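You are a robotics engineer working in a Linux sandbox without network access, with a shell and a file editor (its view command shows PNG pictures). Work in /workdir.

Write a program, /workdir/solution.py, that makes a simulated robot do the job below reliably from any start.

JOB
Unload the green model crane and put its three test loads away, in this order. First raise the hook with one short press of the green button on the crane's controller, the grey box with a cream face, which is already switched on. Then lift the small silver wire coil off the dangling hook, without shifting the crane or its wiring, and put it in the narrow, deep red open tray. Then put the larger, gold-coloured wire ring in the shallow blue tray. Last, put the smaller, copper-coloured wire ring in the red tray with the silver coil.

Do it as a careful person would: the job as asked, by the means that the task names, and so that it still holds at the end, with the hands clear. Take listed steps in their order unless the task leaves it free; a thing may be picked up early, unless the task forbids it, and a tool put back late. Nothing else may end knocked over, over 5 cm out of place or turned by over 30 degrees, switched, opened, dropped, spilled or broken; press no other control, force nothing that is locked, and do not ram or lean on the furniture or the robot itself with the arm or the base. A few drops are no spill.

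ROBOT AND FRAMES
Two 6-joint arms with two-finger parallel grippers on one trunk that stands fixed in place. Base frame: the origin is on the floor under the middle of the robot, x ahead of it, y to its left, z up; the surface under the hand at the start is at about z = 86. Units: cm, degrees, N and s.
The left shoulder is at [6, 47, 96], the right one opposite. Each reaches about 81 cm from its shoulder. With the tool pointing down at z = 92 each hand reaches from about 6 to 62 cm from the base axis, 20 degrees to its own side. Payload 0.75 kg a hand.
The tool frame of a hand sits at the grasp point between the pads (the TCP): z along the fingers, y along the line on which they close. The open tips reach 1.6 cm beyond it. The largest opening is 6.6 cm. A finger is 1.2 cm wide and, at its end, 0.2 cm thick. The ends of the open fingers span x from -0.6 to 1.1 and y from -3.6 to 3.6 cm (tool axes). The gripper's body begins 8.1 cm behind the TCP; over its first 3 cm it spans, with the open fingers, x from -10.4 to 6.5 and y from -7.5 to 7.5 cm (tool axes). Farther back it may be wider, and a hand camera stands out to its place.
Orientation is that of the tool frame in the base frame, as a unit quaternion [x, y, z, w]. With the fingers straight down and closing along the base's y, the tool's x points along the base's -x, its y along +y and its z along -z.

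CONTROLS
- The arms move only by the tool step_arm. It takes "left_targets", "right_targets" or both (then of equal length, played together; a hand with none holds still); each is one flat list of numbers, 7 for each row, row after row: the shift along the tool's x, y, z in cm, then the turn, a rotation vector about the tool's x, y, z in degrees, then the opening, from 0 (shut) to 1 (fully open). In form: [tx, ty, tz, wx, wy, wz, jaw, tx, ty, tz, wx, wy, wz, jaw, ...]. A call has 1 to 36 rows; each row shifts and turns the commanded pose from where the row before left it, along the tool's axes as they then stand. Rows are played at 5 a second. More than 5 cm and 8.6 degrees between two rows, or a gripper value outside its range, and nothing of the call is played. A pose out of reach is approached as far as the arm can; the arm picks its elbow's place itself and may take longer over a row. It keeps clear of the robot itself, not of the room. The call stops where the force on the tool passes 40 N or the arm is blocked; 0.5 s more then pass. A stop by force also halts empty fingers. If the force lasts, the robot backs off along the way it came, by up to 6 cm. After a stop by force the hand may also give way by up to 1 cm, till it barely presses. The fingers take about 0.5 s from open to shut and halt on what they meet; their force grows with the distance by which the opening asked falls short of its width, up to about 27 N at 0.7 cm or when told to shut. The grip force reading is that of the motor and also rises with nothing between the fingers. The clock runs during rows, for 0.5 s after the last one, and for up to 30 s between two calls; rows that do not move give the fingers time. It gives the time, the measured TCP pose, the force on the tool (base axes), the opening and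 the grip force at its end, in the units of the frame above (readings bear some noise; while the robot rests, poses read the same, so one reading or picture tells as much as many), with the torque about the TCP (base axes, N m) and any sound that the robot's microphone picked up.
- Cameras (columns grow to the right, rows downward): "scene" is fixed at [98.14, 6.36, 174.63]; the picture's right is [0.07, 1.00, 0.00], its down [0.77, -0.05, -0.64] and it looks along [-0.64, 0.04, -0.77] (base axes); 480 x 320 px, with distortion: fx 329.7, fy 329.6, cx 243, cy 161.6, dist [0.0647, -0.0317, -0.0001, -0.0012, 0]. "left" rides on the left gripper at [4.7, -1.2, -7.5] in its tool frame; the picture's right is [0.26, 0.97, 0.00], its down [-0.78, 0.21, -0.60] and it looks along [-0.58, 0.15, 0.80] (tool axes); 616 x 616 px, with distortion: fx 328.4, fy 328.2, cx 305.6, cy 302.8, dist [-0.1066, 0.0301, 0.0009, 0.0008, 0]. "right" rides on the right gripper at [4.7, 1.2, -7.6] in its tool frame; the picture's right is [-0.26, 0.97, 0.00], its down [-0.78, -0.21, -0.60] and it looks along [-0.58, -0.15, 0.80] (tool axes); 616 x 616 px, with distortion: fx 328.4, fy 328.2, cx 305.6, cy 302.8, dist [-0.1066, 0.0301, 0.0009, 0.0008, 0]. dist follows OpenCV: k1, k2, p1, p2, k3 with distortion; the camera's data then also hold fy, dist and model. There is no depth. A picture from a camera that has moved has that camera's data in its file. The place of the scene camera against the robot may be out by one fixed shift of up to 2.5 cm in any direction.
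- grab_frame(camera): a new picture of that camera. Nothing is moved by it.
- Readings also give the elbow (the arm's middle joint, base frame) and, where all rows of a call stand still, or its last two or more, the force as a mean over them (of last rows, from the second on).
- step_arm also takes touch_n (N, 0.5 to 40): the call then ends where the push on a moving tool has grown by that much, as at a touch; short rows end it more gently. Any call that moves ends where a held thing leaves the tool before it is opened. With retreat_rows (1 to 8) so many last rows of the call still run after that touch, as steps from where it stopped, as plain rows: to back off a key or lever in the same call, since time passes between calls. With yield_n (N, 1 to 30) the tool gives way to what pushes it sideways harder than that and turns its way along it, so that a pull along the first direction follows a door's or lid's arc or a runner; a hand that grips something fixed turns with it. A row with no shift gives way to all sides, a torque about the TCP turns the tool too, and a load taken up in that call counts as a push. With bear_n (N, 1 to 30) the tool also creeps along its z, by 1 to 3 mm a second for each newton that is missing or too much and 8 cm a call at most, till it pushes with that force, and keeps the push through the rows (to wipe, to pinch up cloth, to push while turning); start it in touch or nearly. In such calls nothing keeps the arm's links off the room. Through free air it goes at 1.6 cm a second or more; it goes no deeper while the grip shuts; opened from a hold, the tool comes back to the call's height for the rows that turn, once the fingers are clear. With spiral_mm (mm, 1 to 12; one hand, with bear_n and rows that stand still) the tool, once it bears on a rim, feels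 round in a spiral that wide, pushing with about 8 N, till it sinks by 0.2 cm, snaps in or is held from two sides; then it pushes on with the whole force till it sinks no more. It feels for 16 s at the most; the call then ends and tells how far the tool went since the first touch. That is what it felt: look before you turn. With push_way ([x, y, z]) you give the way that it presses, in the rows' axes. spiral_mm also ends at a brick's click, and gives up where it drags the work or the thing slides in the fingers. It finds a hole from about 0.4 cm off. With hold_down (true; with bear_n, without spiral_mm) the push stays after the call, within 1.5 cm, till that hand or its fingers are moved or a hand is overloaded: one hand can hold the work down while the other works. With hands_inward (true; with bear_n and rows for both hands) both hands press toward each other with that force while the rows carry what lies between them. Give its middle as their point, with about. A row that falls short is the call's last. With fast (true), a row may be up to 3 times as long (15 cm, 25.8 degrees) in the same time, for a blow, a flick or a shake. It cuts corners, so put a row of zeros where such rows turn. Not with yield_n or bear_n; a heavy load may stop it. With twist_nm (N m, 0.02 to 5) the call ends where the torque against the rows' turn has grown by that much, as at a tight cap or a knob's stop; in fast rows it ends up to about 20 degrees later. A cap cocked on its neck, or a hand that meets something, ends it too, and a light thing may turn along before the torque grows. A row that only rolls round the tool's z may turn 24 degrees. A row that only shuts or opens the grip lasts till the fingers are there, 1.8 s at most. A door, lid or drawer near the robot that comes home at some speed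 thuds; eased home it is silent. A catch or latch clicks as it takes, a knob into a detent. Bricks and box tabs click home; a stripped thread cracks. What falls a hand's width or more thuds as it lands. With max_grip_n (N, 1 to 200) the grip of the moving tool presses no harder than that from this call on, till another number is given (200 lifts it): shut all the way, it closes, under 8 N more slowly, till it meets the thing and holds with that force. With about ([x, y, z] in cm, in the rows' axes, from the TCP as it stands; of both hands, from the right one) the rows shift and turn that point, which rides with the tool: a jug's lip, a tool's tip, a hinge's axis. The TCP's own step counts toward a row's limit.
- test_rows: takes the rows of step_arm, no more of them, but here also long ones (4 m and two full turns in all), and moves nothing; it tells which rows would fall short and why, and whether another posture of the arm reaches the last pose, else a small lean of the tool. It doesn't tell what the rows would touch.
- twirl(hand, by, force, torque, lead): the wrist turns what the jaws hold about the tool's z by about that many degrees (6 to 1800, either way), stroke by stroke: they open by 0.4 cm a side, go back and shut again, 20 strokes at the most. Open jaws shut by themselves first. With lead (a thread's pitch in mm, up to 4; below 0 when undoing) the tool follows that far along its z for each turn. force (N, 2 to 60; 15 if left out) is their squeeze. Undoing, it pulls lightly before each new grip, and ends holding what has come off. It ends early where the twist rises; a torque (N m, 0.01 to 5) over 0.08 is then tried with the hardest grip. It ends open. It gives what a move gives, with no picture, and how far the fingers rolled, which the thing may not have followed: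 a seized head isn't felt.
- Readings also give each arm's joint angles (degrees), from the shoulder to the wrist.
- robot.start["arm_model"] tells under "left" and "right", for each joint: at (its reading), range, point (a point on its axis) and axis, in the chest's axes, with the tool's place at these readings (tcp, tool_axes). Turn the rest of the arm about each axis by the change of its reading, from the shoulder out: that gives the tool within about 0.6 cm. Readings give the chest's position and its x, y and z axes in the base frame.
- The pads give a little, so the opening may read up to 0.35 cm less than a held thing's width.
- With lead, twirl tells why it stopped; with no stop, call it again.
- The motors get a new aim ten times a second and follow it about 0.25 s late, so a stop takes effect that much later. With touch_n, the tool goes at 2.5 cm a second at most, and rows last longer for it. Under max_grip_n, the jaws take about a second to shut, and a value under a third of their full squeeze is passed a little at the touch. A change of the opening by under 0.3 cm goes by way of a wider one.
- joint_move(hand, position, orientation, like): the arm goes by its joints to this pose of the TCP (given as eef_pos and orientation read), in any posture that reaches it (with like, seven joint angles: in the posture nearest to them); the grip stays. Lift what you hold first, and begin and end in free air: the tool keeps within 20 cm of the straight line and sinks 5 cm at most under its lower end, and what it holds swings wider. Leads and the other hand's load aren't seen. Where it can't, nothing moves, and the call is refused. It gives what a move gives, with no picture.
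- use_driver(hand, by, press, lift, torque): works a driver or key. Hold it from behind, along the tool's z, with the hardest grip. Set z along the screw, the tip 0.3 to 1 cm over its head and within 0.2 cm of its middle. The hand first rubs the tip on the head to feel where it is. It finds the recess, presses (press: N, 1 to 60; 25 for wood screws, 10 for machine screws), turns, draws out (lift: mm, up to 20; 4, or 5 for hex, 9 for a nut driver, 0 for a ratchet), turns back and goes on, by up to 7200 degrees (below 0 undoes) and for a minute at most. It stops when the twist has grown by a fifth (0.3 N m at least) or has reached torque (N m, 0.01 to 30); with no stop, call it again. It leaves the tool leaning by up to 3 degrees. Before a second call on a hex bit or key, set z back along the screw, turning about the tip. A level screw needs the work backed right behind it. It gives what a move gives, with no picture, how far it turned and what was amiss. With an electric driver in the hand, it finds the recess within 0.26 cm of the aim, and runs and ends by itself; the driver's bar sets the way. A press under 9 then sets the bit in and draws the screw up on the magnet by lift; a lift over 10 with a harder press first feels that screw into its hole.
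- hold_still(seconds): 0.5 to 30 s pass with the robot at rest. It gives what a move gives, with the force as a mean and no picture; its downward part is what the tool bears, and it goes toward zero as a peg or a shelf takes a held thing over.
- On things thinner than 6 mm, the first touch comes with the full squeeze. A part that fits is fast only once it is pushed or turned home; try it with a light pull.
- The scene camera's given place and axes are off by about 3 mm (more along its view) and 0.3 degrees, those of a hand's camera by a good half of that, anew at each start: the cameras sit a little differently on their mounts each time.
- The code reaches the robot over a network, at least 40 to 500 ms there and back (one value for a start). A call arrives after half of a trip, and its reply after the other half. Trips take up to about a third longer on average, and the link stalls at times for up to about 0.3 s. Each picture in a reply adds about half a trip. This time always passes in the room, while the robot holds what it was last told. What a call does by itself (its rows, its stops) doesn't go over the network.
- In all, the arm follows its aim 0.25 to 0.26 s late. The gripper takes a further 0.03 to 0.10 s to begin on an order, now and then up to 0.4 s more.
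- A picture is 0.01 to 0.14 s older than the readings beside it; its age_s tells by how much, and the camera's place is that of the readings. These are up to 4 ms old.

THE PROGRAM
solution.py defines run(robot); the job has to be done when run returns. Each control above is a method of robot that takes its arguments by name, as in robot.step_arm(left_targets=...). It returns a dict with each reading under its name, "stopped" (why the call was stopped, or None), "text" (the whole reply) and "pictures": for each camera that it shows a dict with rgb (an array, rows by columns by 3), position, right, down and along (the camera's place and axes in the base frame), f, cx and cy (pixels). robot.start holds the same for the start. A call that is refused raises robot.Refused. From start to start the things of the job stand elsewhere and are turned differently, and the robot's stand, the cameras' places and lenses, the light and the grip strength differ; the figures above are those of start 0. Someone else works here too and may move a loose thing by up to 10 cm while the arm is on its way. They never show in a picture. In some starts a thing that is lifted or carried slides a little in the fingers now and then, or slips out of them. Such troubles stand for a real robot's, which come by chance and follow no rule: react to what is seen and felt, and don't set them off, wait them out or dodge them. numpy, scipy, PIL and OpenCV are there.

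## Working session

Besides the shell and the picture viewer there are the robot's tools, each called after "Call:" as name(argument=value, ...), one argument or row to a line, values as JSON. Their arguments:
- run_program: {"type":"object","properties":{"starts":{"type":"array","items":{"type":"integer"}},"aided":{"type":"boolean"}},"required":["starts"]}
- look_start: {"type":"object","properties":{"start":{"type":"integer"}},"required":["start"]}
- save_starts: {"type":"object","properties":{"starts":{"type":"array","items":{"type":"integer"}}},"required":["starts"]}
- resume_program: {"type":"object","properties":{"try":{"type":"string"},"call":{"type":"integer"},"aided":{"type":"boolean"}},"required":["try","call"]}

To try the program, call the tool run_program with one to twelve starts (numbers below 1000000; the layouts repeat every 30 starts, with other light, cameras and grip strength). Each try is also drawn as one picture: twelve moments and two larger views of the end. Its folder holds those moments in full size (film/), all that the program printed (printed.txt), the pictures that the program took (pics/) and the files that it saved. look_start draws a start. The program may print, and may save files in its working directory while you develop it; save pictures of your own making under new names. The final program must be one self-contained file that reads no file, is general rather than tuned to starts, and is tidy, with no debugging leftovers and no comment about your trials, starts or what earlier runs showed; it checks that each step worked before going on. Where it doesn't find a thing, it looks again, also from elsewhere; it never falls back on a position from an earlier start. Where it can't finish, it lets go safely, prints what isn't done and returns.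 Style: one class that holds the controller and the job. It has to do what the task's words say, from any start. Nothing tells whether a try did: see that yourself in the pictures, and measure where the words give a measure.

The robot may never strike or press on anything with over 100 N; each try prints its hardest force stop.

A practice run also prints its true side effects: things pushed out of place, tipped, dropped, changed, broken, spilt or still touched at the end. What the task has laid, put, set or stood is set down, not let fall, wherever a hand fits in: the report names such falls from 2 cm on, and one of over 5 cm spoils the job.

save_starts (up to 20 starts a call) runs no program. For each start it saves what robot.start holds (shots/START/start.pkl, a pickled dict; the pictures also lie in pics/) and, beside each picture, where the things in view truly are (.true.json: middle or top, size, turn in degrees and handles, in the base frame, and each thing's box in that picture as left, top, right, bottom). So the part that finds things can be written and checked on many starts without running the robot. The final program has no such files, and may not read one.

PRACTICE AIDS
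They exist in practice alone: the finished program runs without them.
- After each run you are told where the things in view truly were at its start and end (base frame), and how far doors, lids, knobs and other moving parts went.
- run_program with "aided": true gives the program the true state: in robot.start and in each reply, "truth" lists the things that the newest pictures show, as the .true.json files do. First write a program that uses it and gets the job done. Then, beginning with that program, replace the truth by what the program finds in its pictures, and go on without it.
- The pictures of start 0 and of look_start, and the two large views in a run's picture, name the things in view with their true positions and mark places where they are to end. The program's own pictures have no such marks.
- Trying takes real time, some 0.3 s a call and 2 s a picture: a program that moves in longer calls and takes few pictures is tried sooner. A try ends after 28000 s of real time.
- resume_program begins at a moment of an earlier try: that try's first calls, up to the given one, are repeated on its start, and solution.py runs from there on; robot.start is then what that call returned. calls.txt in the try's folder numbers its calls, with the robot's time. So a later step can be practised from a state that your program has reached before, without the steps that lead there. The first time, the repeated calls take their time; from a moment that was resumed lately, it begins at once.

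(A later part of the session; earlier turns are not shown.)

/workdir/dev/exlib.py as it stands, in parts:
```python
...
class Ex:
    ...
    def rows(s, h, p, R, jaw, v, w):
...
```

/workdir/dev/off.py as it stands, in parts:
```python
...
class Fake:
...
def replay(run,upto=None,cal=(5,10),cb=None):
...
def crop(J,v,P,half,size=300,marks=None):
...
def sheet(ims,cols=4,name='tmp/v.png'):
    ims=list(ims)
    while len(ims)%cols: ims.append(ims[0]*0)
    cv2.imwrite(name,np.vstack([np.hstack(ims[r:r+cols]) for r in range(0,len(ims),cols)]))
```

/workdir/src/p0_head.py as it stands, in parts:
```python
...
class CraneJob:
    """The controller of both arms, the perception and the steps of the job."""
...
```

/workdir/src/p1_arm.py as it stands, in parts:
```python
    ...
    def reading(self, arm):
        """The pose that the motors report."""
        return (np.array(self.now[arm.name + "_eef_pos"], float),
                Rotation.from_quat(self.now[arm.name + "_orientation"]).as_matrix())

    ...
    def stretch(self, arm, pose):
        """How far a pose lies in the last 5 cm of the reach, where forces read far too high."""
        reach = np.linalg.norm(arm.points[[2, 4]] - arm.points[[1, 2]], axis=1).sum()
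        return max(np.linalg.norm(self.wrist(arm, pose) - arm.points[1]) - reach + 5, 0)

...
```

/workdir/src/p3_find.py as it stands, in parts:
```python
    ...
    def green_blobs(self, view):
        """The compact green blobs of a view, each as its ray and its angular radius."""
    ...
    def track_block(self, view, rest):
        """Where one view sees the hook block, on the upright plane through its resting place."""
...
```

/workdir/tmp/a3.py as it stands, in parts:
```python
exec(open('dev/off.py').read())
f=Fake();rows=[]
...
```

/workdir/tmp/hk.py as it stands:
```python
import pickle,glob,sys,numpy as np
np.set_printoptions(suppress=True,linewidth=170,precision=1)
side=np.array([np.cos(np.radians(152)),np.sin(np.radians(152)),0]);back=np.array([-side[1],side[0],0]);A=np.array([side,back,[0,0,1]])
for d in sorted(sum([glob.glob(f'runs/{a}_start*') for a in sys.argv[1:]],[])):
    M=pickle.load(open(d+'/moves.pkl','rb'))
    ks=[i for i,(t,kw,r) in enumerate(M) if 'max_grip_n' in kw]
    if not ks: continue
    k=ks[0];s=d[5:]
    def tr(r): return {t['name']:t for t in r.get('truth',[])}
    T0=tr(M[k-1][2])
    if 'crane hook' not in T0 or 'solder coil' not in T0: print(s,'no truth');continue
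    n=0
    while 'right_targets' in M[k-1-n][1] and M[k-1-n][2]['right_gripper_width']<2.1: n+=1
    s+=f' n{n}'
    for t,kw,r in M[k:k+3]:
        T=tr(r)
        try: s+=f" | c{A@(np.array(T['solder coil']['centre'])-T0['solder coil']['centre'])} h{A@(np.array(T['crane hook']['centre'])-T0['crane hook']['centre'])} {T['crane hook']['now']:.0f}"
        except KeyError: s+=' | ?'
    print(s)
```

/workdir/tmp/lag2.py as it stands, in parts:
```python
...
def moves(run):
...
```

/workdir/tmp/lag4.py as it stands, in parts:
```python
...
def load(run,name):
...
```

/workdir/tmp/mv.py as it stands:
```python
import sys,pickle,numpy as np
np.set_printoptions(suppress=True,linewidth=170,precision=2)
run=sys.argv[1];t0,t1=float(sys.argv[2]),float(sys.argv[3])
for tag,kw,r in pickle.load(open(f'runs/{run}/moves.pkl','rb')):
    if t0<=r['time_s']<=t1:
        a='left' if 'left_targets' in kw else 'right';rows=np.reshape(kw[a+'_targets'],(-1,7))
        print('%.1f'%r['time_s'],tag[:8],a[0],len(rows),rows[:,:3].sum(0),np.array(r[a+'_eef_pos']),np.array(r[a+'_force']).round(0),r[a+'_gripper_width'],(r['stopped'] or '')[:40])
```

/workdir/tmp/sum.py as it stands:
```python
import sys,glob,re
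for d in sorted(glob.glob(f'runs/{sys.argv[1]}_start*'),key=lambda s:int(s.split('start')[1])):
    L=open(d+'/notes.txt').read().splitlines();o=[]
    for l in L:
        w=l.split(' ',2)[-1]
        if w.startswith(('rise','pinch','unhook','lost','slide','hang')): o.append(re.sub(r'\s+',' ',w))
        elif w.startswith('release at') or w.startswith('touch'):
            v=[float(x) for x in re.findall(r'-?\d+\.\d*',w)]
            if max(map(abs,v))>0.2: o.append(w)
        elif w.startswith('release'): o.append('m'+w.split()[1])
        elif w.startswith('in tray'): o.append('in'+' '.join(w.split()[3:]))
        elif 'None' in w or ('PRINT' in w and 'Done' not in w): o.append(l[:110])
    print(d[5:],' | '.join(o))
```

Call:
run_program(
  starts=[87,88,100,109,90,91,92,93],
  aided=true,
)

```text
start 87: the program ran to its end; ended at 237 s after 119 calls; force stops 0; side effects: none; picture: runs/016_start87/film.png
truly, at the start (base frame, cm): hook up button middle [59.2, 10.0, 90.3], slid to -0.0 (shut 0.0, open 0.3); solder coil middle [67.3, -10.5, 91.7], turned -118.0 degrees; small red tray middle [43.9, -0.3, 87.0], turned -173.0 degrees; brass wire coil middle [47.7, -27.0, 86.2], turned -90.0 degrees; blue load tray middle [42.5, -19.1, 86.4], turned -115.0 degrees; copper wire coil middle [52.7, -17.0, 86.2], turned -90.0 degrees; blue shop towel middle [42.3, 56.3, 86.1]; crane controller plug middle [60.3, 64.0, 90.3], turned -90.0 degrees; crane controller cord middle [56.7, 45.1, 87.0]; connector box middle [65.2, -10.9, 88.0], turned -85.0 degrees; steel rule middle [67.3, -21.7, 86.0], turned -77.0 degrees; soldering iron rest middle [72.1, 49.0, 88.3], turned -90.0 degrees; crane boom middle [72.0, -15.4, 95.2], turned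 to -0.0 degrees (shut 0.0, open 360.0); soldering iron middle [72.7, 49.0, 89.7], turned 180.0 degrees; control cable middle [61.7, -2.7, 86.3]; solder reel middle [78.0, 61.0, 87.4], turned -90.0 degrees
truly, at the end (base frame, cm): hook up button middle [59.2, 10.0, 90.3], slid to -0.0 (shut 0.0, open 0.3); solder coil middle [44.1, 0.2, 86.6], turned -129.0 degrees; small red tray middle [43.9, -0.3, 87.0], turned -173.0 degrees; brass wire coil middle [42.5, -19.0, 86.6], turned -152.0 degrees; blue load tray middle [42.5, -19.1, 86.4], turned -115.0 degrees; copper wire coil middle [43.8, 0.0, 86.9], turned -114.0 degrees; blue shop towel middle [42.3, 56.3, 86.1]; crane controller cord middle [56.7, 45.1, 87.0]; swing left button middle [59.2, 17.4, 90.3], slid to -0.0 (shut 0.0, open 0.3); hoist line middle [67.4, -10.5, 97.6], slid to -1.31 (shut -4.4, open 6.9); crane hook middle [67.3, -10.4, 95.0], turned to 3.1 degrees (shut -100.0, open 100.0); connector box middle [65.2, -10.9, 88.0], turned -85.0 degrees; swing right button middle [59.2, 14.4, 90.3], slid to -0.0 (shut 0.0, open 0.3); steel rule middle [67.3, -21.7, 86.0], turned -77.0 degrees; crane power switch middle [62.9, 17.1, 90.3], turned to 12.0 degrees (shut -12.0, open 12.0); practice circuit board middle [66.8, 32.0, 86.5], turned -90.0 degrees
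truly, parts that move: hook up button slides from 0 (shut) to 3 (open) mm: -0 at the start, -0 to -0 on the way, -0 at the end; crane boom turns from 0 (shut) to 360 (open) degrees: -0 at the start, -0 to -0 on the way, 0 at the end; swing left button slides from 0 (shut) to 3 (open) mm: -0 at the start, -0 to -0 on the way, -0 at the end; swing right button slides from 0 (shut) to 3 (open) mm: -0 at the start, -0 to -0 on the way, -0 at the end; crane power switch turns from -12 (shut) to 12 (open) degrees: 12 at the start, 12 to 12 on the way, 12 at the end; hoist line slides from -44 (shut) to 69 (open) mm: 0 at the start, -13.4 to 0 on the way, -13.1 at the end; crane hook turns from -100 (shut) to 100 (open) degrees: -0 at the start, -0 to 3.1 on the way, 3.1 at the end; hook down button slides from 0 (shut) to 3 (open) mm: -0 at the start, -0 to -0 on the way, -0 at the end

start 88: the program ran to its end; ended at 293 s after 151 calls; force stops 0; side effects: none; picture: runs/016_start88/film.png
truly, at the start (base frame, cm): hook up button middle [49.2, 15.0, 90.3], slid to -0.0 (shut 0.0, open 0.3); solder coil middle [57.3, -5.5, 91.7], turned -118.0 degrees; small red tray middle [30.4, 5.9, 87.0], turned -141.0 degrees; brass wire coil middle [37.7, -22.0, 86.2], turned -90.0 degrees; blue load tray middle [45.2, -4.6, 86.4], turned 150.0 degrees; copper wire coil middle [42.7, -12.0, 86.2], turned -90.0 degrees; crane controller plug middle [50.3, 69.0, 90.3], turned -90.0 degrees; blue shop towel middle [32.3, 61.3, 86.1]; crane controller cord middle [46.7, 50.1, 87.0]; hoist line middle [57.3, -5.5, 96.3], slid to 0.0 (shut -4.4, open 6.9); crane hook middle [57.3, -5.5, 93.7], turned to -0.0 degrees (shut -100.0, open 100.0); connector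 box middle [55.2, -5.9, 88.0], turned -85.0 degrees; steel rule middle [57.3, -16.7, 86.0], turned -77.0 degrees; crane boom middle [62.0, -10.4, 95.2], turned to -0.0 degrees (shut 0.0, open 360.0); control cable middle [51.7, 2.3, 86.3]; model crane middle [61.4, -12.0, 89.8], turned -90.0 degrees
truly, at the end (base frame, cm): hook up button middle [49.2, 15.0, 90.3], slid to -0.0 (shut 0.0, open 0.3); solder coil middle [30.6, 6.1, 86.6], turned -86.0 degrees; small red tray middle [30.4, 6.0, 87.0], turned -141.0 degrees; brass wire coil middle [45.0, -4.5, 86.6], turned -81.0 degrees; blue load tray middle [45.2, -4.6, 86.4], turned 150.0 degrees; copper wire coil middle [34.3, -1.3, 86.2], turned -52.0 degrees; crane controller cord middle [46.7, 50.1, 87.0]; swing left button middle [49.2, 22.4, 90.3], slid to -0.0 (shut 0.0, open 0.3); blue shop towel middle [32.3, 61.3, 86.1]; swing right button middle [49.2, 19.4, 90.3], slid to -0.0 (shut 0.0, open 0.3); crane power switch middle [52.9, 22.1, 90.3], turned to 12.0 degrees (shut -12.0, open 12.0); hoist line middle [57.3, -5.4, 99.6], slid to -0.43 (shut -1.5, open 2.4); steel rule middle [57.3, -16.7, 86.0], turned -77.0 degrees; hoist line middle [57.3, -5.4, 98.5], slid to -0.86 (shut -3.0, open 4.6); practice circuit board middle [56.8, 37.0, 86.5], turned -90.0 degrees; hoist line middle [57.3, -5.4, 97.6], slid to -1.29 (shut -4.4, open 6.9)
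truly, parts that move: hook up button slides from 0 (shut) to 3 (open) mm: -0 at the start, -0 to -0 on the way, -0 at the end; hoist line slides from -44 (shut) to 69 (open) mm: 0 at the start, -12.9 to 0 on the way, -12.9 at the end; crane hook turns from -100 (shut) to 100 (open) degrees: -0 at the start, -0 to 3.3 on the way, 3.3 at the end; crane boom turns from 0 (shut) to 360 (open) degrees: -0 at the start, -0 to -0 on the way, -0 at the end; swing left button slides from 0 (shut) to 3 (open) mm: -0 at the start, -0 to -0 on the way, -0 at the end; swing right button slides from 0 (shut) to 3 (open) mm: -0 at the start, -0 to -0 on the way, -0 at the end; crane power switch turns from -12 (shut) to 12 (open) degrees: 12 at the start, 12 to 12 on the way, 12 at the end; hook down button slides from 0 (shut) to 3 (open) mm: -0 at the start, -0 to -0 on the way, -0 at the end
Looking again: the hook is not where it was
Stopping: The truth value of an array with more than one element is ambiguous. Use a.any() or a.all(). Not done: put the copper load in the red tray

start 100: the program ran to its end; ended at 339 s after 145 calls; force stops 0; side effects: none; picture: runs/016_start100/film.png
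truly, at the start (base frame, cm): hook up button middle [54.2, 10.0, 90.3], slid to -0.0 (shut 0.0, open 0.3); solder coil middle [62.3, -10.5, 91.7], turned -118.0 degrees; small red tray middle [35.7, 5.0, 87.0], turned -120.0 degrees; brass wire coil middle [42.7, -27.0, 86.2], turned -90.0 degrees; blue load tray middle [31.4, -9.3, 86.4], turned -20.0 degrees; copper wire coil middle [47.7, -17.0, 86.2], turned -90.0 degrees; blue shop towel middle [37.3, 56.3, 86.1]; crane controller plug middle [55.3, 64.0, 90.3], turned -90.0 degrees; crane controller cord middle [51.7, 45.1, 87.0]; connector box middle [60.2, -10.9, 88.0], turned -85.0 degrees; steel rule middle [62.3, -21.7, 86.0], turned -77.0 degrees; crane boom middle [67.0, -15.4, 95.2], turned to -0.0 degrees (shut 0.0, open 360.0); soldering iron rest middle [67.1, 49.0, 88.3], turned -90.0 degrees; solder reel middle [73.0, 61.0, 87.4], turned -90.0 degrees; soldering iron middle [67.7, 49.0, 89.7], turned 180.0 degrees; model crane middle [66.4, -17.0, 89.8], turned -90.0 degrees
truly, at the end (base frame, cm): hook up button middle [54.2, 10.0, 90.3], slid to -0.0 (shut 0.0, open 0.3); solder coil middle [36.2, 5.2, 86.6], turned -85.0 degrees; small red tray middle [35.7, 5.0, 87.0], turned -120.0 degrees; brass wire coil middle [31.2, -9.3, 86.6], turned -71.0 degrees; blue load tray middle [31.4, -9.3, 86.4], turned -20.0 degrees; blue shop towel middle [37.3, 56.3, 86.1]; crane controller cord middle [51.7, 45.1, 87.0]; swing left button middle [54.2, 17.4, 90.3], slid to -0.0 (shut 0.0, open 0.3); hoist line middle [62.4, -10.5, 99.4], slid to -0.3 (shut -1.5, open 2.4); hoist line middle [62.4, -10.5, 98.3], slid to -0.6 (shut -3.0, open 4.6); hoist line middle [62.4, -10.5, 97.2], slid to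 -0.89 (shut -4.4, open 6.9); crane hook middle [62.4, -10.4, 94.6], turned to 2.4 degrees (shut -100.0, open 100.0); connector box middle [60.2, -10.9, 88.0], turned -85.0 degrees; steel rule middle [62.3, -21.7, 86.0], turned -77.0 degrees; swing right button middle [54.2, 14.4, 90.3], slid to -0.0 (shut 0.0, open 0.3); crane power switch middle [57.9, 17.1, 90.3], turned to 12.0 degrees (shut -12.0, open 12.0)
truly, parts that move: hook up button slides from 0 (shut) to 3 (open) mm: -0 at the start, -0 to -0 on the way, -0 at the end; crane boom turns from 0 (shut) to 360 (open) degrees: -0 at the start, -0 to -0 on the way, 0 at the end; swing left button slides from 0 (shut) to 3 (open) mm: -0 at the start, -0 to -0 on the way, -0 at the end; swing right button slides from 0 (shut) to 3 (open) mm: -0 at the start, -0 to -0 on the way, -0 at the end; crane power switch turns from -12 (shut) to 12 (open) degrees: 12 at the start, 12 to 12 on the way, 12 at the end; hoist line slides from -44 (shut) to 69 (open) mm: 0 at the start, -8.9 to 0 on the way, -8.9 at the end; crane hook turns from -100 (shut) to 100 (open) degrees: -0 at the start, -0.3 to 2.4 on the way, 2.4 at the end; hook down button slides from 0 (shut) to 3 (open) mm: -0 at the start, -0 to -0 on the way, -0 at the end
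Looking again: stopped in row 6 (right hand): the held thing left the tool; the commanded pose is now the measured one

start 109: the program ran to its end; ended at 243 s after 119 calls; force stops 0; side effects: none; picture: runs/016_start109/film.png
truly, at the start (base frame, cm): hook up button middle [54.2, 15.0, 90.3], slid to -0.0 (shut 0.0, open 0.3); small red tray middle [34.3, 3.0, 87.0], turned 111.0 degrees; brass wire coil middle [42.7, -22.0, 86.2], turned -90.0 degrees; blue load tray middle [34.2, -22.8, 86.4], turned -157.0 degrees; blue shop towel middle [37.3, 61.3, 86.1]; crane controller plug middle [55.3, 69.0, 90.3], turned -90.0 degrees; crane controller cord middle [51.7, 50.1, 87.0]; steel rule middle [62.3, -16.7, 86.0], turned -77.0 degrees; connector box middle [60.2, -5.9, 88.0], turned -85.0 degrees; crane boom middle [67.0, -10.4, 95.2], turned to -0.0 degrees (shut 0.0, open 360.0); model crane middle [66.4, -12.0, 89.8], turned -90.0 degrees; big flat screwdriver middle [68.0, -29.8, 87.5], turned 63.0 degrees; soldering iron rest middle [67.1, 54.0, 88.3], turned -90.0 degrees; slewing gear middle [66.2, -10.0, 88.1], turned to -0.0 degrees (shut 0.0, open 360.0); cell tester middle [56.5, -49.5, 87.1], turned -90.0 degrees; soldering iron middle [67.6, 54.0, 89.7], turned 180.0 degrees
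truly, at the end (base frame, cm): hook up button middle [54.2, 15.0, 90.3], slid to -0.0 (shut 0.0, open 0.3); solder coil middle [34.1, 2.7, 86.6], turned -105.0 degrees; small red tray middle [34.3, 3.0, 87.0], turned 111.0 degrees; brass wire coil middle [34.1, -23.0, 86.6], turned -41.0 degrees; blue load tray middle [34.2, -22.8, 86.4], turned -157.0 degrees; blue shop towel middle [37.3, 61.3, 86.1]; crane controller cord middle [51.7, 50.1, 87.0]; swing left button middle [54.2, 22.4, 90.3], slid to -0.0 (shut 0.0, open 0.3); swing right button middle [54.2, 19.4, 90.3], slid to -0.0 (shut 0.0, open 0.3); crane power switch middle [57.9, 22.1, 90.3], turned to 12.0 degrees (shut -12.0, open 12.0); steel rule middle [62.3, -16.7, 86.0], turned -77.0 degrees; hoist line middle [62.3, -5.4, 97.5], slid to -1.19 (shut -4.4, open 6.9); practice circuit board middle [61.8, 37.0, 86.5], turned -90.0 degrees; crane hook middle [62.3, -5.4, 94.9], turned to -0.4 degrees (shut -100.0, open 100.0); crane controller middle [55.8, 17.2, 88.0], turned -90.0 degrees; connector box middle [60.2, -5.9, 88.0], turned -85.0 degrees
truly, parts that move: hook up button slides from 0 (shut) to 3 (open) mm: -0 at the start, -0 to -0 on the way, -0 at the end; crane boom turns from 0 (shut) to 360 (open) degrees: -0 at the start, -0 to -0 on the way, 0 at the end; slewing gear turns from 0 (shut) to 360 (open) degrees: -0 at the start, -0 to -0 on the way, 0 at the end; swing left button slides from 0 (shut) to 3 (open) mm: -0 at the start, -0 to -0 on the way, -0 at the end; swing right button slides from 0 (shut) to 3 (open) mm: -0 at the start, -0 to -0 on the way, -0 at the end; crane power switch turns from -12 (shut) to 12 (open) degrees: 12 at the start, 12 to 12 on the way,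 12 at the end; hook down button slides from 0 (shut) to 3 (open) mm: -0 at the start, -0 to -0 on the way, -0 at the end; speed dial turns from -60 (shut) to 60 (open) degrees: -0 at the start, -0 to -0 on the way, -0 at the end

start 90: the program ran to its end; ended at 248 s after 117 calls; force stops 1, the hardest at 40 N; side effects: none; picture: runs/016_start90/film.png
truly, at the start (base frame, cm): hook up button middle [54.2, 10.0, 90.3], slid to -0.0 (shut 0.0, open 0.3); small red tray middle [31.1, -9.6, 87.0], turned 2.0 degrees; brass wire coil middle [42.7, -27.0, 86.2], turned -90.0 degrees; blue load tray middle [41.5, -10.3, 86.4], turned -47.0 degrees; copper wire coil middle [47.7, -17.0, 86.2], turned -90.0 degrees; blue shop towel middle [37.3, 56.3, 86.1]; crane controller plug middle [55.3, 64.0, 90.3], turned -90.0 degrees; crane controller cord middle [51.7, 45.1, 87.0]; steel rule middle [62.3, -21.7, 86.0], turned -77.0 degrees; crane boom middle [67.0, -15.4, 95.2], turned to -0.0 degrees (shut 0.0, open 360.0); soldering iron rest middle [67.1, 49.0, 88.3], turned -90.0 degrees; connector box middle [60.2, -10.9, 88.0], turned -85.0 degrees; soldering iron middle [67.6, 49.0, 89.7], turned 180.0 degrees; solder reel middle [73.0, 61.0, 87.4], turned -90.0 degrees; model crane middle [66.4, -17.0, 89.8], turned -90.0 degrees; big flat screwdriver middle [68.0, -34.8, 87.5], turned 63.0 degrees
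truly, at the end (base frame, cm): hook up button middle [54.3, 10.1, 90.3], slid to -0.0 (shut 0.0, open 0.3); solder coil middle [31.0, -9.9, 86.6], turned -142.0 degrees; small red tray middle [31.1, -9.6, 87.0], turned 2.0 degrees; brass wire coil middle [41.3, -10.2, 86.6], turned -87.0 degrees; blue load tray middle [41.5, -10.3, 86.4], turned -47.0 degrees; copper wire coil middle [31.1, -9.3, 86.8], turned -136.0 degrees; blue shop towel middle [37.3, 56.3, 86.1]; crane controller cord middle [51.7, 45.2, 87.0]; swing left button middle [54.3, 17.5, 90.3], slid to -0.0 (shut 0.0, open 0.3); hoist line middle [62.4, -10.5, 98.2], slid to -1.91 (shut -4.4, open 6.9); crane hook middle [62.3, -10.5, 95.6], turned to 5.7 degrees (shut -100.0, open 100.0); connector box middle [60.2, -10.9, 88.0], turned -85.0 degrees; steel rule middle [62.3, -21.7, 86.0], turned -77.0 degrees; swing right button middle [54.3, 14.5, 90.3], slid to -0.0 (shut 0.0, open 0.3); practice circuit board middle [61.8, 32.0, 86.5], turned -90.0 degrees; crane power switch middle [58.0, 17.2, 90.3], turned to 12.0 degrees (shut -12.0, open 12.0)
truly, parts that move: hook up button slides from 0 (shut) to 3 (open) mm: -0 at the start, -0 to 2.5 on the way, -0 at the end; crane boom turns from 0 (shut) to 360 (open) degrees: -0 at the start, -0 to -0 on the way, 0 at the end; swing left button slides from 0 (shut) to 3 (open) mm: -0 at the start, -0 to -0 on the way, -0 at the end; swing right button slides from 0 (shut) to 3 (open) mm: -0 at the start, -0 to -0 on the way, -0 at the end; crane power switch turns from -12 (shut) to 12 (open) degrees: 12 at the start, 12 to 12 on the way, 12 at the end; hoist line slides from -44 (shut) to 69 (open) mm: 0 at the start, -19.1 to 0 on the way,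 -19.1 at the end; crane hook turns from -100 (shut) to 100 (open) degrees: -0 at the start, -0.2 to 5.7 on the way, 5.7 at the end; hook down button slides from 0 (shut) to 3 (open) mm: -0 at the start, -0 to -0 on the way, -0 at the end
The press was cut short: stopped in row 4 (left hand): the force on the tool passed its limit at 40 N (the readings are from after the stop); the commanded pose is now the measured one

start 91: the program ran to its end; ended at 230 s after 118 calls; force stops 0; side effects: none; picture: runs/016_start91/film.png
truly, at the start (base frame, cm): hook up button middle [54.2, 15.0, 90.3], slid to -0.0 (shut 0.0, open 0.3); small red tray middle [35.0, -11.0, 87.0], turned -133.0 degrees; brass wire coil middle [42.7, -22.0, 86.2], turned -90.0 degrees; blue load tray middle [32.1, -2.8, 86.4], turned 163.0 degrees; copper wire coil middle [47.7, -12.0, 86.2], turned -90.0 degrees; blue shop towel middle [37.3, 61.3, 86.1]; crane controller plug middle [55.3, 69.0, 90.3], turned -90.0 degrees; crane controller cord middle [51.7, 50.1, 87.0]; steel rule middle [62.3, -16.7, 86.0], turned -77.0 degrees; big flat screwdriver middle [68.0, -29.8, 87.5], turned 63.0 degrees; cell tester middle [56.5, -49.5, 87.1], turned -90.0 degrees; crane boom middle [67.0, -10.4, 95.2], turned to -0.0 degrees (shut 0.0, open 360.0); connector box middle [60.2, -5.9, 88.0], turned -85.0 degrees; model crane middle [66.4, -12.0, 89.8], turned -90.0 degrees; soldering iron rest middle [67.1, 54.0, 88.3], turned -90.0 degrees; AA cell middle [64.6, -46.2, 86.7], turned -6.0 degrees
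truly, at the end (base frame, cm): hook up button middle [54.2, 15.0, 90.3], slid to -0.0 (shut 0.0, open 0.3); solder coil middle [35.3, -10.9, 86.6], turned -78.0 degrees; small red tray middle [35.0, -11.0, 87.0], turned -133.0 degrees; brass wire coil middle [31.9, -2.7, 86.6], turned -56.0 degrees; blue load tray middle [32.1, -2.8, 86.4], turned 163.0 degrees; copper wire coil middle [34.8, -10.9, 86.9], turned -97.0 degrees; crane controller cord middle [51.7, 50.1, 87.0]; blue shop towel middle [37.3, 61.3, 86.1]; swing left button middle [54.2, 22.4, 90.3], slid to -0.0 (shut 0.0, open 0.3); swing right button middle [54.2, 19.4, 90.3], slid to -0.0 (shut 0.0, open 0.3); crane power switch middle [57.9, 22.1, 90.3], turned to 12.0 degrees (shut -12.0, open 12.0); hoist line middle [62.4, -5.5, 99.5], slid to -0.33 (shut -1.5, open 2.4); hoist line middle [62.4, -5.5, 98.3], slid to -0.66 (shut -3.0, open 4.6); steel rule middle [62.3, -16.7, 86.0], turned -77.0 degrees; hoist line middle [62.4, -5.5, 97.3], slid to -0.99 (shut -4.4, open 6.9); practice circuit board middle [61.8, 37.0, 86.5], turned -90.0 degrees
truly, parts that move: hook up button slides from 0 (shut) to 3 (open) mm: -0 at the start, -0 to -0 on the way, -0 at the end; crane boom turns from 0 (shut) to 360 (open) degrees: -0 at the start, -0 to -0 on the way, -0 at the end; swing left button slides from 0 (shut) to 3 (open) mm: -0 at the start, -0 to -0 on the way, -0 at the end; swing right button slides from 0 (shut) to 3 (open) mm: -0 at the start, -0 to -0 on the way, -0 at the end; crane power switch turns from -12 (shut) to 12 (open) degrees: 12 at the start, 12 to 12 on the way, 12 at the end; hook down button slides from 0 (shut) to 3 (open) mm: -0 at the start, -0 to -0 on the way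, -0 at the end; speed dial turns from -60 (shut) to 60 (open) degrees: -0 at the start, -0 to -0 on the way, 0 at the end; hoist line slides from -44 (shut) to 69 (open) mm: 0 at the start, -9.9 to 0 on the way, -9.9 at the end

start 92: the program ran to its end; ended at 284 s after 120 calls; force stops 0; side effects: none; picture: runs/016_start92/film.png
truly, at the start (base frame, cm): hook up button middle [54.2, 5.0, 90.3], slid to -0.0 (shut 0.0, open 0.3); solder coil middle [62.3, -15.5, 91.7], turned -118.0 degrees; small red tray middle [33.5, -7.6, 87.0], turned 10.0 degrees; brass wire coil middle [42.7, -32.0, 86.2], turned -90.0 degrees; blue load tray middle [42.5, -12.6, 86.4], turned 114.0 degrees; copper wire coil middle [47.7, -22.0, 86.2], turned -90.0 degrees; crane controller plug middle [55.3, 59.0, 90.3], turned -90.0 degrees; blue shop towel middle [37.3, 51.3, 86.1]; crane controller cord middle [51.7, 40.1, 87.0]; steel rule middle [62.3, -26.7, 86.0], turned -77.0 degrees; connector box middle [60.2, -15.9, 88.0], turned -85.0 degrees; crane boom middle [67.0, -20.4, 95.2], turned to -0.0 degrees (shut 0.0, open 360.0); model crane middle [66.4, -22.0, 89.8], turned -90.0 degrees; slewing gear middle [66.2, -20.1, 88.1], turned to -0.0 degrees (shut 0.0, open 360.0); control cable middle [56.7, -7.7, 86.3]; driver board middle [62.2, -13.1, 87.0], turned -90.0 degrees
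truly, at the end (base frame, cm): hook up button middle [54.2, 5.0, 90.3], slid to -0.0 (shut 0.0, open 0.3); solder coil middle [33.5, -7.8, 86.6], turned -118.0 degrees; small red tray middle [33.5, -7.6, 87.0], turned 10.0 degrees; brass wire coil middle [42.4, -12.5, 86.6], turned -103.0 degrees; blue load tray middle [42.5, -12.6, 86.4], turned 114.0 degrees; copper wire coil middle [33.4, -7.4, 86.9], turned -127.0 degrees; crane controller cord middle [51.7, 40.1, 87.0]; hoist line middle [62.3, -15.4, 97.4], slid to -1.1 (shut -4.4, open 6.9); crane hook middle [62.3, -15.4, 94.8], turned to -0.5 degrees (shut -100.0, open 100.0); connector box middle [60.2, -15.9, 88.0], turned -85.0 degrees; control cable middle [56.7, -7.7, 86.3]; steel rule middle [62.3, -26.7, 86.0], turned -77.0 degrees; red wire middle [62.5, -13.1, 87.9]; crane boom middle [67.0, -20.4, 95.2], turned to -0.0 degrees (shut 0.0, open 360.0); swing left button middle [54.2, 12.4, 90.3], slid to -0.0 (shut 0.0, open 0.3); hook down button middle [54.2, 2.0, 90.3], slid to -0.0 (shut 0.0, open 0.3)
truly, parts that move: hook up button slides from 0 (shut) to 3 (open) mm: -0 at the start, -0 to -0 on the way, -0 at the end; crane boom turns from 0 (shut) to 360 (open) degrees: -0 at the start, -0 to -0 on the way, -0 at the end; slewing gear turns from 0 (shut) to 360 (open) degrees: -0 at the start, -0 to -0 on the way, -0 at the end; hook down button slides from 0 (shut) to 3 (open) mm: -0 at the start, -0 to -0 on the way, -0 at the end; swing left button slides from 0 (shut) to 3 (open) mm: -0 at the start, -0 to -0 on the way, -0 at the end; hoist line slides from -44 (shut) to 69 (open) mm: 0 at the start, -11 to 0 on the way, -11 at the end; crane hook turns from -100 (shut) to 100 (open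) degrees: -0 at the start, -0.5 to -0 on the way, -0.5 at the end; swing right button slides from 0 (shut) to 3 (open) mm: -0 at the start, -0 to -0 on the way, -0 at the end

start 93: the program ran to its end; ended at 328 s after 142 calls; force stops 0; side effects: none; picture: runs/016_start93/film.png
truly, at the start (base frame, cm): hook up button middle [49.2, 10.0, 90.3], slid to -0.0 (shut 0.0, open 0.3); solder coil middle [57.3, -10.5, 91.7], turned -118.0 degrees; small red tray middle [40.5, -2.0, 87.0], turned -164.0 degrees; brass wire coil middle [37.7, -27.0, 86.2], turned -90.0 degrees; blue load tray middle [43.8, -11.9, 86.4], turned -142.0 degrees; copper wire coil middle [42.7, -17.0, 86.2], turned -90.0 degrees; crane controller plug middle [50.3, 64.0, 90.3], turned -90.0 degrees; blue shop towel middle [32.3, 56.3, 86.1]; crane controller cord middle [46.7, 45.1, 87.0]; crane boom middle [62.0, -15.4, 95.2], turned to -0.0 degrees (shut 0.0, open 360.0); connector box middle [55.2, -10.9, 88.0], turned -85.0 degrees; steel rule middle [57.3, -21.7, 86.0], turned -77.0 degrees; soldering iron rest middle [62.1, 49.0, 88.3], turned -90.0 degrees; model crane middle [61.4, -17.0, 89.8], turned -90.0 degrees; solder reel middle [68.0, 61.0, 87.4], turned -90.0 degrees; soldering iron middle [62.7, 49.0, 89.7], turned 180.0 degrees
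truly, at the end (base frame, cm): hook up button middle [49.2, 10.0, 90.3], slid to -0.0 (shut 0.0, open 0.3); solder coil middle [40.8, -2.0, 86.6], turned -109.0 degrees; small red tray middle [40.5, -2.0, 87.0], turned -164.0 degrees; brass wire coil middle [43.7, -12.0, 86.6], turned -25.0 degrees; blue load tray middle [43.9, -11.7, 86.4], turned -142.0 degrees; copper wire coil middle [40.5, -1.5, 86.9], turned -129.0 degrees; crane controller cord middle [46.7, 45.1, 87.0]; blue shop towel middle [32.3, 56.3, 86.1]; hoist line middle [57.3, -10.5, 99.5], slid to -0.34 (shut -1.5, open 2.4); hoist line middle [57.3, -10.5, 98.4], slid to -0.69 (shut -3.0, open 4.6); hoist line middle [57.3, -10.5, 97.3], slid to -1.03 (shut -4.4, open 6.9); crane hook middle [57.3, -10.5, 94.8], turned to 7.2 degrees (shut -100.0, open 100.0); swing left button middle [49.2, 17.4, 90.3], slid to -0.0 (shut 0.0, open 0.3); connector box middle [55.2, -10.9, 88.0], turned -85.0 degrees; steel rule middle [57.3, -21.7, 86.0], turned -77.0 degrees; practice circuit board middle [56.8, 32.0, 86.5], turned -90.0 degrees
truly, parts that move: hook up button slides from 0 (shut) to 3 (open) mm: -0 at the start, -0 to -0 on the way, -0 at the end; crane boom turns from 0 (shut) to 360 (open) degrees: -0 at the start, -0 to -0 on the way, 0 at the end; swing left button slides from 0 (shut) to 3 (open) mm: -0 at the start, -0 to -0 on the way, -0 at the end; swing right button slides from 0 (shut) to 3 (open) mm: -0 at the start, -0 to -0 on the way, -0 at the end; crane power switch turns from -12 (shut) to 12 (open) degrees: 12 at the start, 12 to 12 on the way, 12 at the end; hoist line slides from -44 (shut) to 69 (open) mm: 0 at the start, -10.3 to 0 on the way, -10.3 at the end; crane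 hook turns from -100 (shut) to 100 (open) degrees: -0 at the start, -0 to 7.2 on the way, 7.2 at the end; hook down button slides from 0 (shut) to 3 (open) mm: -0 at the start, -0 to -0 on the way, -0 at the end
Looking again: stopped in row 4 (right hand): the held thing left the tool; the commanded pose is now the measured one
```

```bash
cd /workdir; python tmp/sum.py 016; python tmp/hk.py 016| cut -d'|' -f1,3,4; sed -n '1,12p' runs/016_start88/notes.txt | cut -c1-150; tail -32 runs/016_start88/notes.txt | cut -c1-150
```

```text
016_start87 rise [-0.01 0.01 1.29] | pinch [ 0.38 -0. 1.66] | unhook left [ 0.02 0.06 -0.01] | m0.33 | in1.62 -1.18 | m0.83 | in2.22 -2.37 | m0.24 | in2.21 -1.25
016_start88 rise [-0.01 0.01 1.3 ] | 100 26 PRINT Looking again: the hook is not where it was | pinch [0.05 0. 1.51] | unhook left [0.01 0.03 0.05] | m0.27 | in1.2 -1.08 | m0.88 | in2.49 -2.43 | m0.27 | 272 49 PRINT Stopping: The truth value of an array with more than one element is ambiguous. Use a.any() or a.a
016_start90 89 18 PRINT The press was cut short: stopped in row 4 (left hand): the force on the tool passed its limit at 4 | rise [ 0.02 -0.03 1.87] | pinch [-0.05 -0. 1.41] | unhook left [-0.04 -0.1 -0.04] | m0.22 | in1.56 -1.25 | m0.84 | in2.09 -2.44 | m0.28 | in1.91 -1.61
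016_start91 rise [ 0.04 -0.05 0.97] | pinch [0.12 0. 1.5 ] | unhook left [-0.07 -0.21 -0.2 ] | m0.29 | in1.28 -1.62 | m0.83 | in1.98 -2.3 | m0.29 | in1.71 -1.49
016_start92 rise [ 0. -0. 1.12] | pinch [0.1 0. 1.4] | unhook left [0.02 0.04 0.03] | m0.27 | in1.41 -1.4 | m0.83 | in2.26 -2.33 | m0.24 | in2.12 -1.56
016_start93 rise [ 0. -0. 1.02] | pinch [ 0.05 -0. 1.51] | unhook left [ 0.01 0.03 -0.22] | m0.27 | in1.04 -1.48 | m0.83 | 203 28 tray [ 43.21 -11.14 127.86] None | m0.8 | in2.1 -2.47 | 256 34 PRINT Looking again: stopped in row 4 (right hand): the held thing left the tool; the commanded pose is | lost [ 42.99 -16.63 87.65] 0.02 | in0.0 None | m0.32 | in1.97 -1.52
016_start100 rise [-0. 0. 0.85] | pinch [0.14 0. 1.6 ] | unhook left [0.02 0.06 0.05] | m0.22 | in1.37 -1.17 | m0.83 | in2.09 -2.36 | m0.3 | 246 32 PRINT Looking again: stopped in row 6 (right hand): the held thing left the tool; the commanded pose is | lost [ 46.55 -15.06 91.14] 0.0 | in0.0 None | m0.31 | in2.26 -1.34
016_start109 rise [ 0.02 -0.02 1.18] | pinch [ 0.07 -0. 1.56] | unhook left [ 0.03 0.1 -0. ] | m0.27 | in1.21 -1.05 | m0.83 | in2.08 -2.49 | m0.29 | in1.72 -1.37
016_start100 n4 | c[ 1.3 -0.   0.9] h[-0.  -0.1  0. ] 2 | c[1.4 1.6 0.9] h[-0.  -0.1  0. ] 2
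016_start109 n4 | c[ 1.4 -0.1  1.1] h[ 0.  -0.1  0. ] -0 | c[1.6 1.5 1.1] h[ 0.  -0.1  0. ] -0
016_start87 n6 | c[ 1.4 -0.1  1.2] h[ 0.  -0.1  0. ] 3 | c[1.5 1.5 1. ] h[ 0.  -0.1  0. ] 3
016_start88 n4 | c[ 1.5 -0.1  1.1] h[ 0.  -0.1  0. ] 3 | c[1.5 1.5 1.2] h[ 0.  -0.1  0. ] 3
016_start90 n6 | c[1.6 0.  1. ] h[0. 0. 0.] 6 | c[1.7 1.6 1. ] h[0. 0. 0.] 6
016_start91 n5 | c[1.3 0.  0.9] h[0. 0. 0.] 4 | c[1.4 1.4 0.8] h[0. 0. 0.] 4
016_start92 n4 | c[ 1.3 -0.1  1.1] h[ 0.  -0.1  0. ] -0 | c[1.4 1.4 1.2] h[ 0.  -0.1  0. ] -0
016_start93 n6 | c[ 1.6 -0.   0.8] h[0. 0. 0.] 7 | c[1.7 1.5 1. ] h[0. 0. 0.] 7
61 15 hook [57.18 -5.24 93.81] 153.07
86 19 rise [-0.01  0.01  1.3 ]
86 19 PRINT Done: raise the hook
100 26 PRINT Looking again: the hook is not where it was
126 30 hook [57.31 -5.37 95.1 ] 153.37
148 33 pinch [0.05 0.   1.51]
148 33 grip silver 0.32
156 33 grip silver 0.32
156 34 unhook left [0.01 0.03 0.05]
176 37 located red [ 30.28   6.03 129.36]
176 37 release 0.27 [30.24  5.94 88.95] [ 12.01  16.17 -23.75]
181 37 grip silver 0.32
238 45 located blue [ 45.07  -4.49 150.29]
238 45 in tray gold 2.49 -2.43
238 45 PRINT Done: put the gold load in the blue tray
243 46 located copper [ 42.91 -11.96 180.  ]
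248 47 pick copper [ 42.91 -11.96 180.  ] [ 42.91 -11.96 180.  ] 3.6
255 47 touch [-0.06 -0.03 -0.  ]
258 47 grip copper 2.04
261 47 grip copper 2.06
261 47 release 0.27 [30.29  6.03 89.17] [ 14.14  -1.61 -35.82]
265 47 grip copper 2.06
265 48 tray [ 30.21   6.09 129.35] [ 30.29   6.13 129.03]
272 48 grip copper 2.06
272 48 release at [-0.01  0.02 -0.02]
272 49 fail Traceback (most recent call last):
  File "solution.py", line 1405, in run
    steps[0][1]()
    ~~~~~~~~~~~^^
  File "solution.py", line 1369, in stow
    self.put(tray)
    ~~~~~~~~^^^^^^
  File "solution.py", line 1327, in put
    self.look(arm)
    ~~~~~~~~~^^^^^
  File "solution.py", line 427, in look
    self.add_view(view)
    ~~~~~~~~~~~~~^^^^^^
  File "solution.py", line 440, in add_view
    self.views.remove(min(self.views[12:-6], key=lambda other: len(other.spots)))
    ~~~~~~~~~~~~~~~~~^^^^^^^^^^^^^^^^^^^^^^^^^^^^^^^^^^^^^^^^^^^^^^^^^^^^^^^^^^^^
ValueError: The truth value of an array with more than one element is ambiguous. Use a.any() or a.all()

272 49 PRINT Stopping: The truth value of an array with more than one element is ambiguous. Use a.any() or a.all(). Not done: put the copper load in t
```

```bash
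cd /workdir; cat > tmp/a4.py <<'EOF'
exec(open('dev/off.py').read())
J=replay('016_start88',26)
ims=[]
for v in J.all[19:26:1]:
    b=v.things['block'];print(v.number,v.arm.name,b,J.track_block(v,b),len(J.green_blobs(v)))
for i in (20,23):
    v=J.all[i];b=v.things['block']
    ims.append(crop(J,v,b,3,400))
    w=SimpleNamespace(**vars(v));w.colour=v.colour*(0.4+0.6*v.free[...,None]).astype(np.float32);ims.append(crop(J,w,b,3,400))
sheet(ims,4)
EOF
python tmp/a4.py; python tmp/mv.py 016_start90 80 93
```

```text
19 left [57.31 -5.4  95.09] [57.33 -5.37 95.05] 5
20 right [57.34 -5.41 95.08] None 5
21 right [57.32 -5.41 95.09] None 5
22 right [57.32 -5.43 95.09] None 5
23 right [57.33 -5.39 95.1 ] None 5
24 right [57.35 -5.39 95.09] None 5
25 right [57.36 -5.39 95.09] None 5
81.9 hook l 9 [-1.75 -0.7   1.53] [54.36 10.4  97.05] [-14.  12.  -7.] 0.01 
85.8 hook l 10 [ 0.85 -0.35  2.59] [54.31 10.13 94.17] [-9.  7. -4.] 0.01 
87.4 hook l 4 [ 1.01 -0.01  2.13] [54.21  9.98 93.3 ] [ 3. -3.  5.] 0.01 
88.7 hook l 9 [-0.81 -0.03 -2.17] [54.17  9.69 92.23] [11. -9.  5.] 0.01 stopped in row 4 (left hand): the force 
90.8 PRINT l 7 [-2.37  0.08 -5.84] [54.25 10.06 98.04] [-10.   7.  -6.] 0.01 
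```

View /workdir/tmp/v.png

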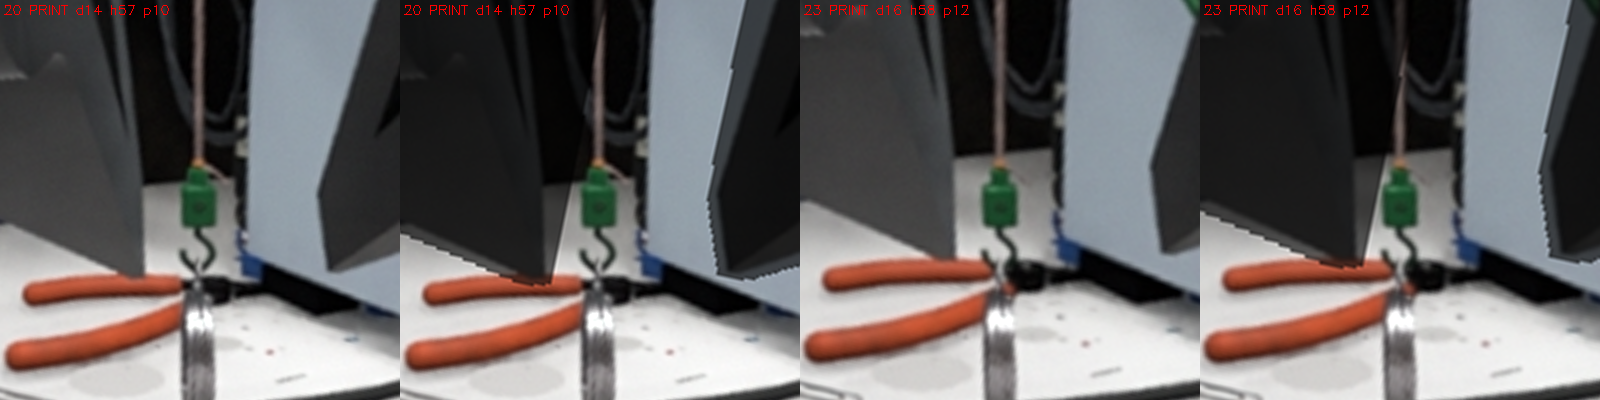

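```bash
cd /workdir; grep -n "touch_n" dev/*.py | cut -c1-220; grep -l "touch" runs/*/printed.txt | head; cat > tmp/a5.py <<'EOF'
exec(open('dev/off.py').read())
f=Fake()
for d in sorted(glob.glob('runs/01[3456]_start*')):
    f.start=pickle.load(open(d+'/start.pkl','rb'));J=CraneJob(f)
    M=pickle.load(open(d+'/moves.pkl','rb'))
    ks=[i for i,(t,kw,r) in enumerate(M) if 'left_targets' in kw and len(kw['left_targets'])==63 and t=='hook' and np.abs(np.reshape(kw['left_targets'],(-1,7))[2:5,:6]).max()<1e-6]
    if not ks: continue
    k=ks[0];J.now=M[k-1][2];p=J.reading(J.left);rows=np.reshape(M[k][1]['left_targets'],(-1,7))
    rise=[l.split(' ',3)[3].strip() for l in open(d+'/notes.txt') if ' rise ' in l]
    print(d[5:],'pitch %.0f'%np.degrees(np.arcsin(-p[1][2,2])),'str %.1f'%J.stretch(J.left,p),'r %.0f'%np.linalg.norm((p[0]-J.left.points[1])[:2]),'down',(p[1]@rows[:2,:3].sum(0)),'F',np.array(J.now['left_force']).round(0),rise,'STOP' if M[k][2]['stopped'] else '')
EOF
python tmp/a5.py
```

```text
014_start46 pitch 73 str 0.0 r 51 down [-0.04 -0.04 -1.9 ] F [ 3. -0.  6.] ['1.27'] 
014_start60 pitch 75 str 2.7 r 61 down [-0.07  0.06 -2.06] F [ 26. -19.   4.] ['1.21'] 
014_start62 pitch 57 str 0.0 r 64 down [-0.04  0.06 -1.98] F [ 9. -8.  4.] ['0.59'] 
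014_start65 pitch 74 str 0.0 r 58 down [-0.07 -0.03 -2.  ] F [ 20. -14.   2.] ['0.0', '1.25'] 
014_start66 pitch 74 str 0.0 r 58 down [-0.14  0.09 -2.15] F [ 24. -15.   2.] ['1.1'] 
014_start67 pitch 76 str 0.0 r 54 down [-0.    0.05 -1.78] F [ 2. -2.  6.] ['1.28'] 
014_start69 pitch 73 str 0.0 r 58 down [ 0.15 -0.   -1.91] F [ 3. -3.  6.] ['1.06'] 
014_start74 pitch 75 str 2.7 r 61 down [-0.04  0.   -2.31] F [ 6. -6.  4.] ['1.12'] 
014_start75 pitch 75 str 2.6 r 61 down [-0.14  0.09 -2.06] F [ 27. -20.   3.] ['1.11'] 
014_start78 pitch 77 str 0.0 r 57 down [ 0.03  0.01 -1.88] F [ 3. -3.  6.] ['0.91'] 
015_start46 pitch 74 str 0.0 r 51 down [ 0.08 -0.01 -2.18] F [-2.  1.  5.] ['[ 0.  -0.   1.3]'] 
015_start62 pitch 58 str 0.0 r 64 down [ 0.01  0.12 -2.25] F [ 3. -4.  8.] ['[ 0.01 -0.02  1.28]'] 
015_start65 pitch 75 str 0.0 r 58 down [-0.01 -0.05 -2.17] F [ 3. -1.  6.] ['[ 0.01 -0.01  1.24]'] 
015_start78 pitch 77 str 0.0 r 57 down [-0.05 -0.11 -2.23] F [ 5. -3.  7.] ['[ 0.01 -0.02  1.33]'] 
015_start80 pitch 76 str 0.0 r 54 down [-0.11  0.06 -2.16] F [ 3. -3.  6.] ['[-0.   0.   1.3]'] 
015_start81 pitch 76 str 0.3 r 58 down [-0.09  0.04 -2.76] F [ 5. -3.  4.] ['[ 0.02 -0.03  1.13]'] 
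015_start82 pitch 77 str 0.5 r 58 down [-0.17  0.2  -2.47] F [ 22. -14.   3.] ['[ 0.   -0.01  1.23]'] 
015_start83 pitch 75 str 0.0 r 54 down [-0.01  0.   -2.24] F [ 3. -2.  5.] ['[ 0.   -0.    1.31]'] 
015_start85 pitch 75 str 0.0 r 58 down [-0.01 -0.04 -2.03] F [ 16. -11.   5.] ['[ 0.01 -0.02  1.15]'] 
015_start86 pitch 72 str 0.0 r 58 down [ 0.05 -0.13 -1.76] F [-3.  2.  5.] ['[ 0.01 -0.01  1.32]'] 
016_start100 pitch 66 str 0.0 r 61 down [ 0.05  0.02 -2.12] F [ 9. -7.  3.] ['[-0.    0.    0.85]'] 
016_start109 pitch 76 str 0.4 r 58 down [-0.19 -0.   -2.34] F [ 22. -15.   3.] ['[ 0.02 -0.02  1.18]'] 
016_start87 pitch 58 str 0.3 r 65 down [-0.01 -0.02 -2.16] F [ 2. -2.  5.] ['[-0.01  0.01  1.29]'] 
016_start88 pitch 74 str 0.0 r 54 down [ 0.01 -0.03 -2.2 ] F [ 2. -1.  6.] ['[-0.01  0.01  1.3 ]'] 
016_start90 pitch 69 str 0.3 r 61 down [ 0.02  0.01 -2.19] F [ 3. -3.  5.] ['[ 0.02 -0.03  1.87]'] STOP
016_start91 pitch 75 str 0.0 r 58 down [ 0.07  0.08 -2.35] F [10. -6.  4.] ['[ 0.04 -0.05  0.97]'] 
016_start92 pitch 58 str 0.0 r 64 down [ 0.04  0.05 -2.31] F [ 5. -5.  2.] ['[ 0.   -0.    1.12]'] 
016_start93 pitch 75 str 0.0 r 57 down [-0.03 -0.09 -2.16] F [ 13. -10.   3.] ['[ 0.   -0.    1.02]'] 
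```

```bash
cd /workdir; cat > tmp/moved.py <<'EOF'
import sys,glob,pickle,numpy as np
np.set_printoptions(suppress=True,linewidth=170,precision=1)
skip=('hoist','crane hook','coil')
for d in sorted(sum([glob.glob(f'runs/{a}_start*') for a in sys.argv[1:]],[])):
    M=pickle.load(open(d+'/moves.pkl','rb'));last={};out=[]
    for tag,kw,r in M:
        for t in r.get('truth',[]):
            n=t['name']
            if any(s in n for s in skip) or 'centre' not in t: continue
            c=np.r_[t['centre'],(t.get('turn') or 0)/20]
            if n in last and np.abs(c-last[n][0]).max()>0.14: out.append(f"{n} {c-last[n][0]} t{last[n][1]:.0f}-{r['time_s']:.0f} {tag}")
            if n not in last or np.abs(c-last[n][0]).max()>0.14: last[n]=[c,r['time_s']]
            last[n][1]=r['time_s']
    if out: print(d[5:],' | '.join(out)[:600])
EOF
python tmp/moved.py 013 014 015 016; grep -A22 "located gold" runs/016_start93/notes.txt | cut -c1-130
```

```text
013_start34 hook up button [ 0.1  0.1 -0.2  0. ] t95-96 hook | hook up button [0.  0.  0.2 0. ] t96-99 PRINT
013_start42 small red tray [0.2 0.1 0.  0. ] t152-154 tray | small red tray [-0.1 -0.2  0.   0. ] t154-157 release at
015_start65 crane boom [0.  0.2 0.  0. ] t100-103 PRINT | crane boom [ 0.  -0.2  0.   0. ] t103-107 grip
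015_start81 blue load tray [-0.2  0.1  0.   0. ] t220-224 release at
016_start90 hook up button [ 0.   0.1 -0.3  0. ] t87-89 hook | hook up button [0.1 0.  0.3 0. ] t89-91 PRINT
016_start93 blue load tray [0.1 0.2 0.  0. ] t287-289 pick
178 26 located gold [ 37.91 -26.83 180.  ]
184 27 pick gold [ 37.91 -26.83 180.  ] [ 37.91 -26.75 180.  ] 4.0
192 27 touch [-0.03  0.06 -0.05]
196 27 grip gold 2.45
199 27 grip gold 2.43
199 27 release 0.83 [ 43.57 -10.9   88.15] [  0.  -0. -12.]
203 27 grip gold 2.43
203 28 tray [ 43.21 -11.14 127.86] None
208 29 located blue [ 43.8  -11.69  38.29]
208 29 release 0.8 [ 43.76 -11.38  88.15] [-0.  0. 54.]
211 29 grip gold 2.43
211 30 tray [ 43.8  -11.69  38.29] [ 43.87 -11.72  38.39]
217 30 grip gold 2.43
217 30 release at [-0.04  0.11 -0.12]
228 32 located blue [ 43.8  -11.73  38.42]
228 32 in tray gold 2.1 -2.47
228 32 PRINT Done: put the gold load in the blue tray
234 33 located copper [ 42.93 -16.78 180.  ]
241 34 pick copper [ 42.93 -16.78 180.  ] [ 42.93 -16.78 180.  ] 3.6
251 34 touch [-0.1   0.01 -0.  ]
255 34 grip copper 1.96
256 34 PRINT Looking again: stopped in row 4 (right hand): the held thing left the tool; the commanded pose is now the measured on
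258 34 lost [ 42.99 -16.63  87.65] 0.02
```

```bash
cd /workdir; cat > tmp/a6.py <<'EOF'
import sys,glob,pickle,numpy as np
np.set_printoptions(suppress=True,linewidth=170,precision=1)
for d in sorted(glob.glob('runs/01[23456]_start*')):
    M=pickle.load(open(d+'/moves.pkl','rb'));last={};out=[]
    for tag,kw,r in M:
        for t in r.get('truth',[]):
            n=t['name']
            if 'wire coil' not in n: continue
            c=np.array(t['centre'])
            if n in last and c[2]<86.3 and last[n][2]<86.3 and np.abs(c-last[n]).max()>0.45: out.append(f"{n} {c-last[n]} {r['time_s']:.0f} {tag}")
            last[n]=c
    if out: print(d[5:],out)
EOF
python tmp/a6.py; cat runs/016_start93/calls.txt | head -5; ls runs/016_start93
```

```text
012_start8 ['brass wire coil [-0.4  0.5  0. ] 166 touch']
014_start60 ['copper wire coil [-0.3  0.5  0. ] 201 touch']
014_start67 ['brass wire coil [-0.3  0.5  0. ] 188 touch', 'copper wire coil [-0.4  0.5  0. ] 228 touch']
014_start69 ['brass wire coil [-0.4  0.6  0. ] 187 touch']
016_start100 ['brass wire coil [-0.4  0.5  0. ] 195 touch', 'copper wire coil [-0.3  0.5  0. ] 241 touch']
1 4.8 s step_arm
2 6.2 s step_arm
3 8.3 s step_arm
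4 8.7 s grab_frame
5 13.4 s step_arm
calls.txt
film
film.png
log.pkl
moves.pkl
notes.txt
pics
printed.txt
solution.py
start.pkl
```

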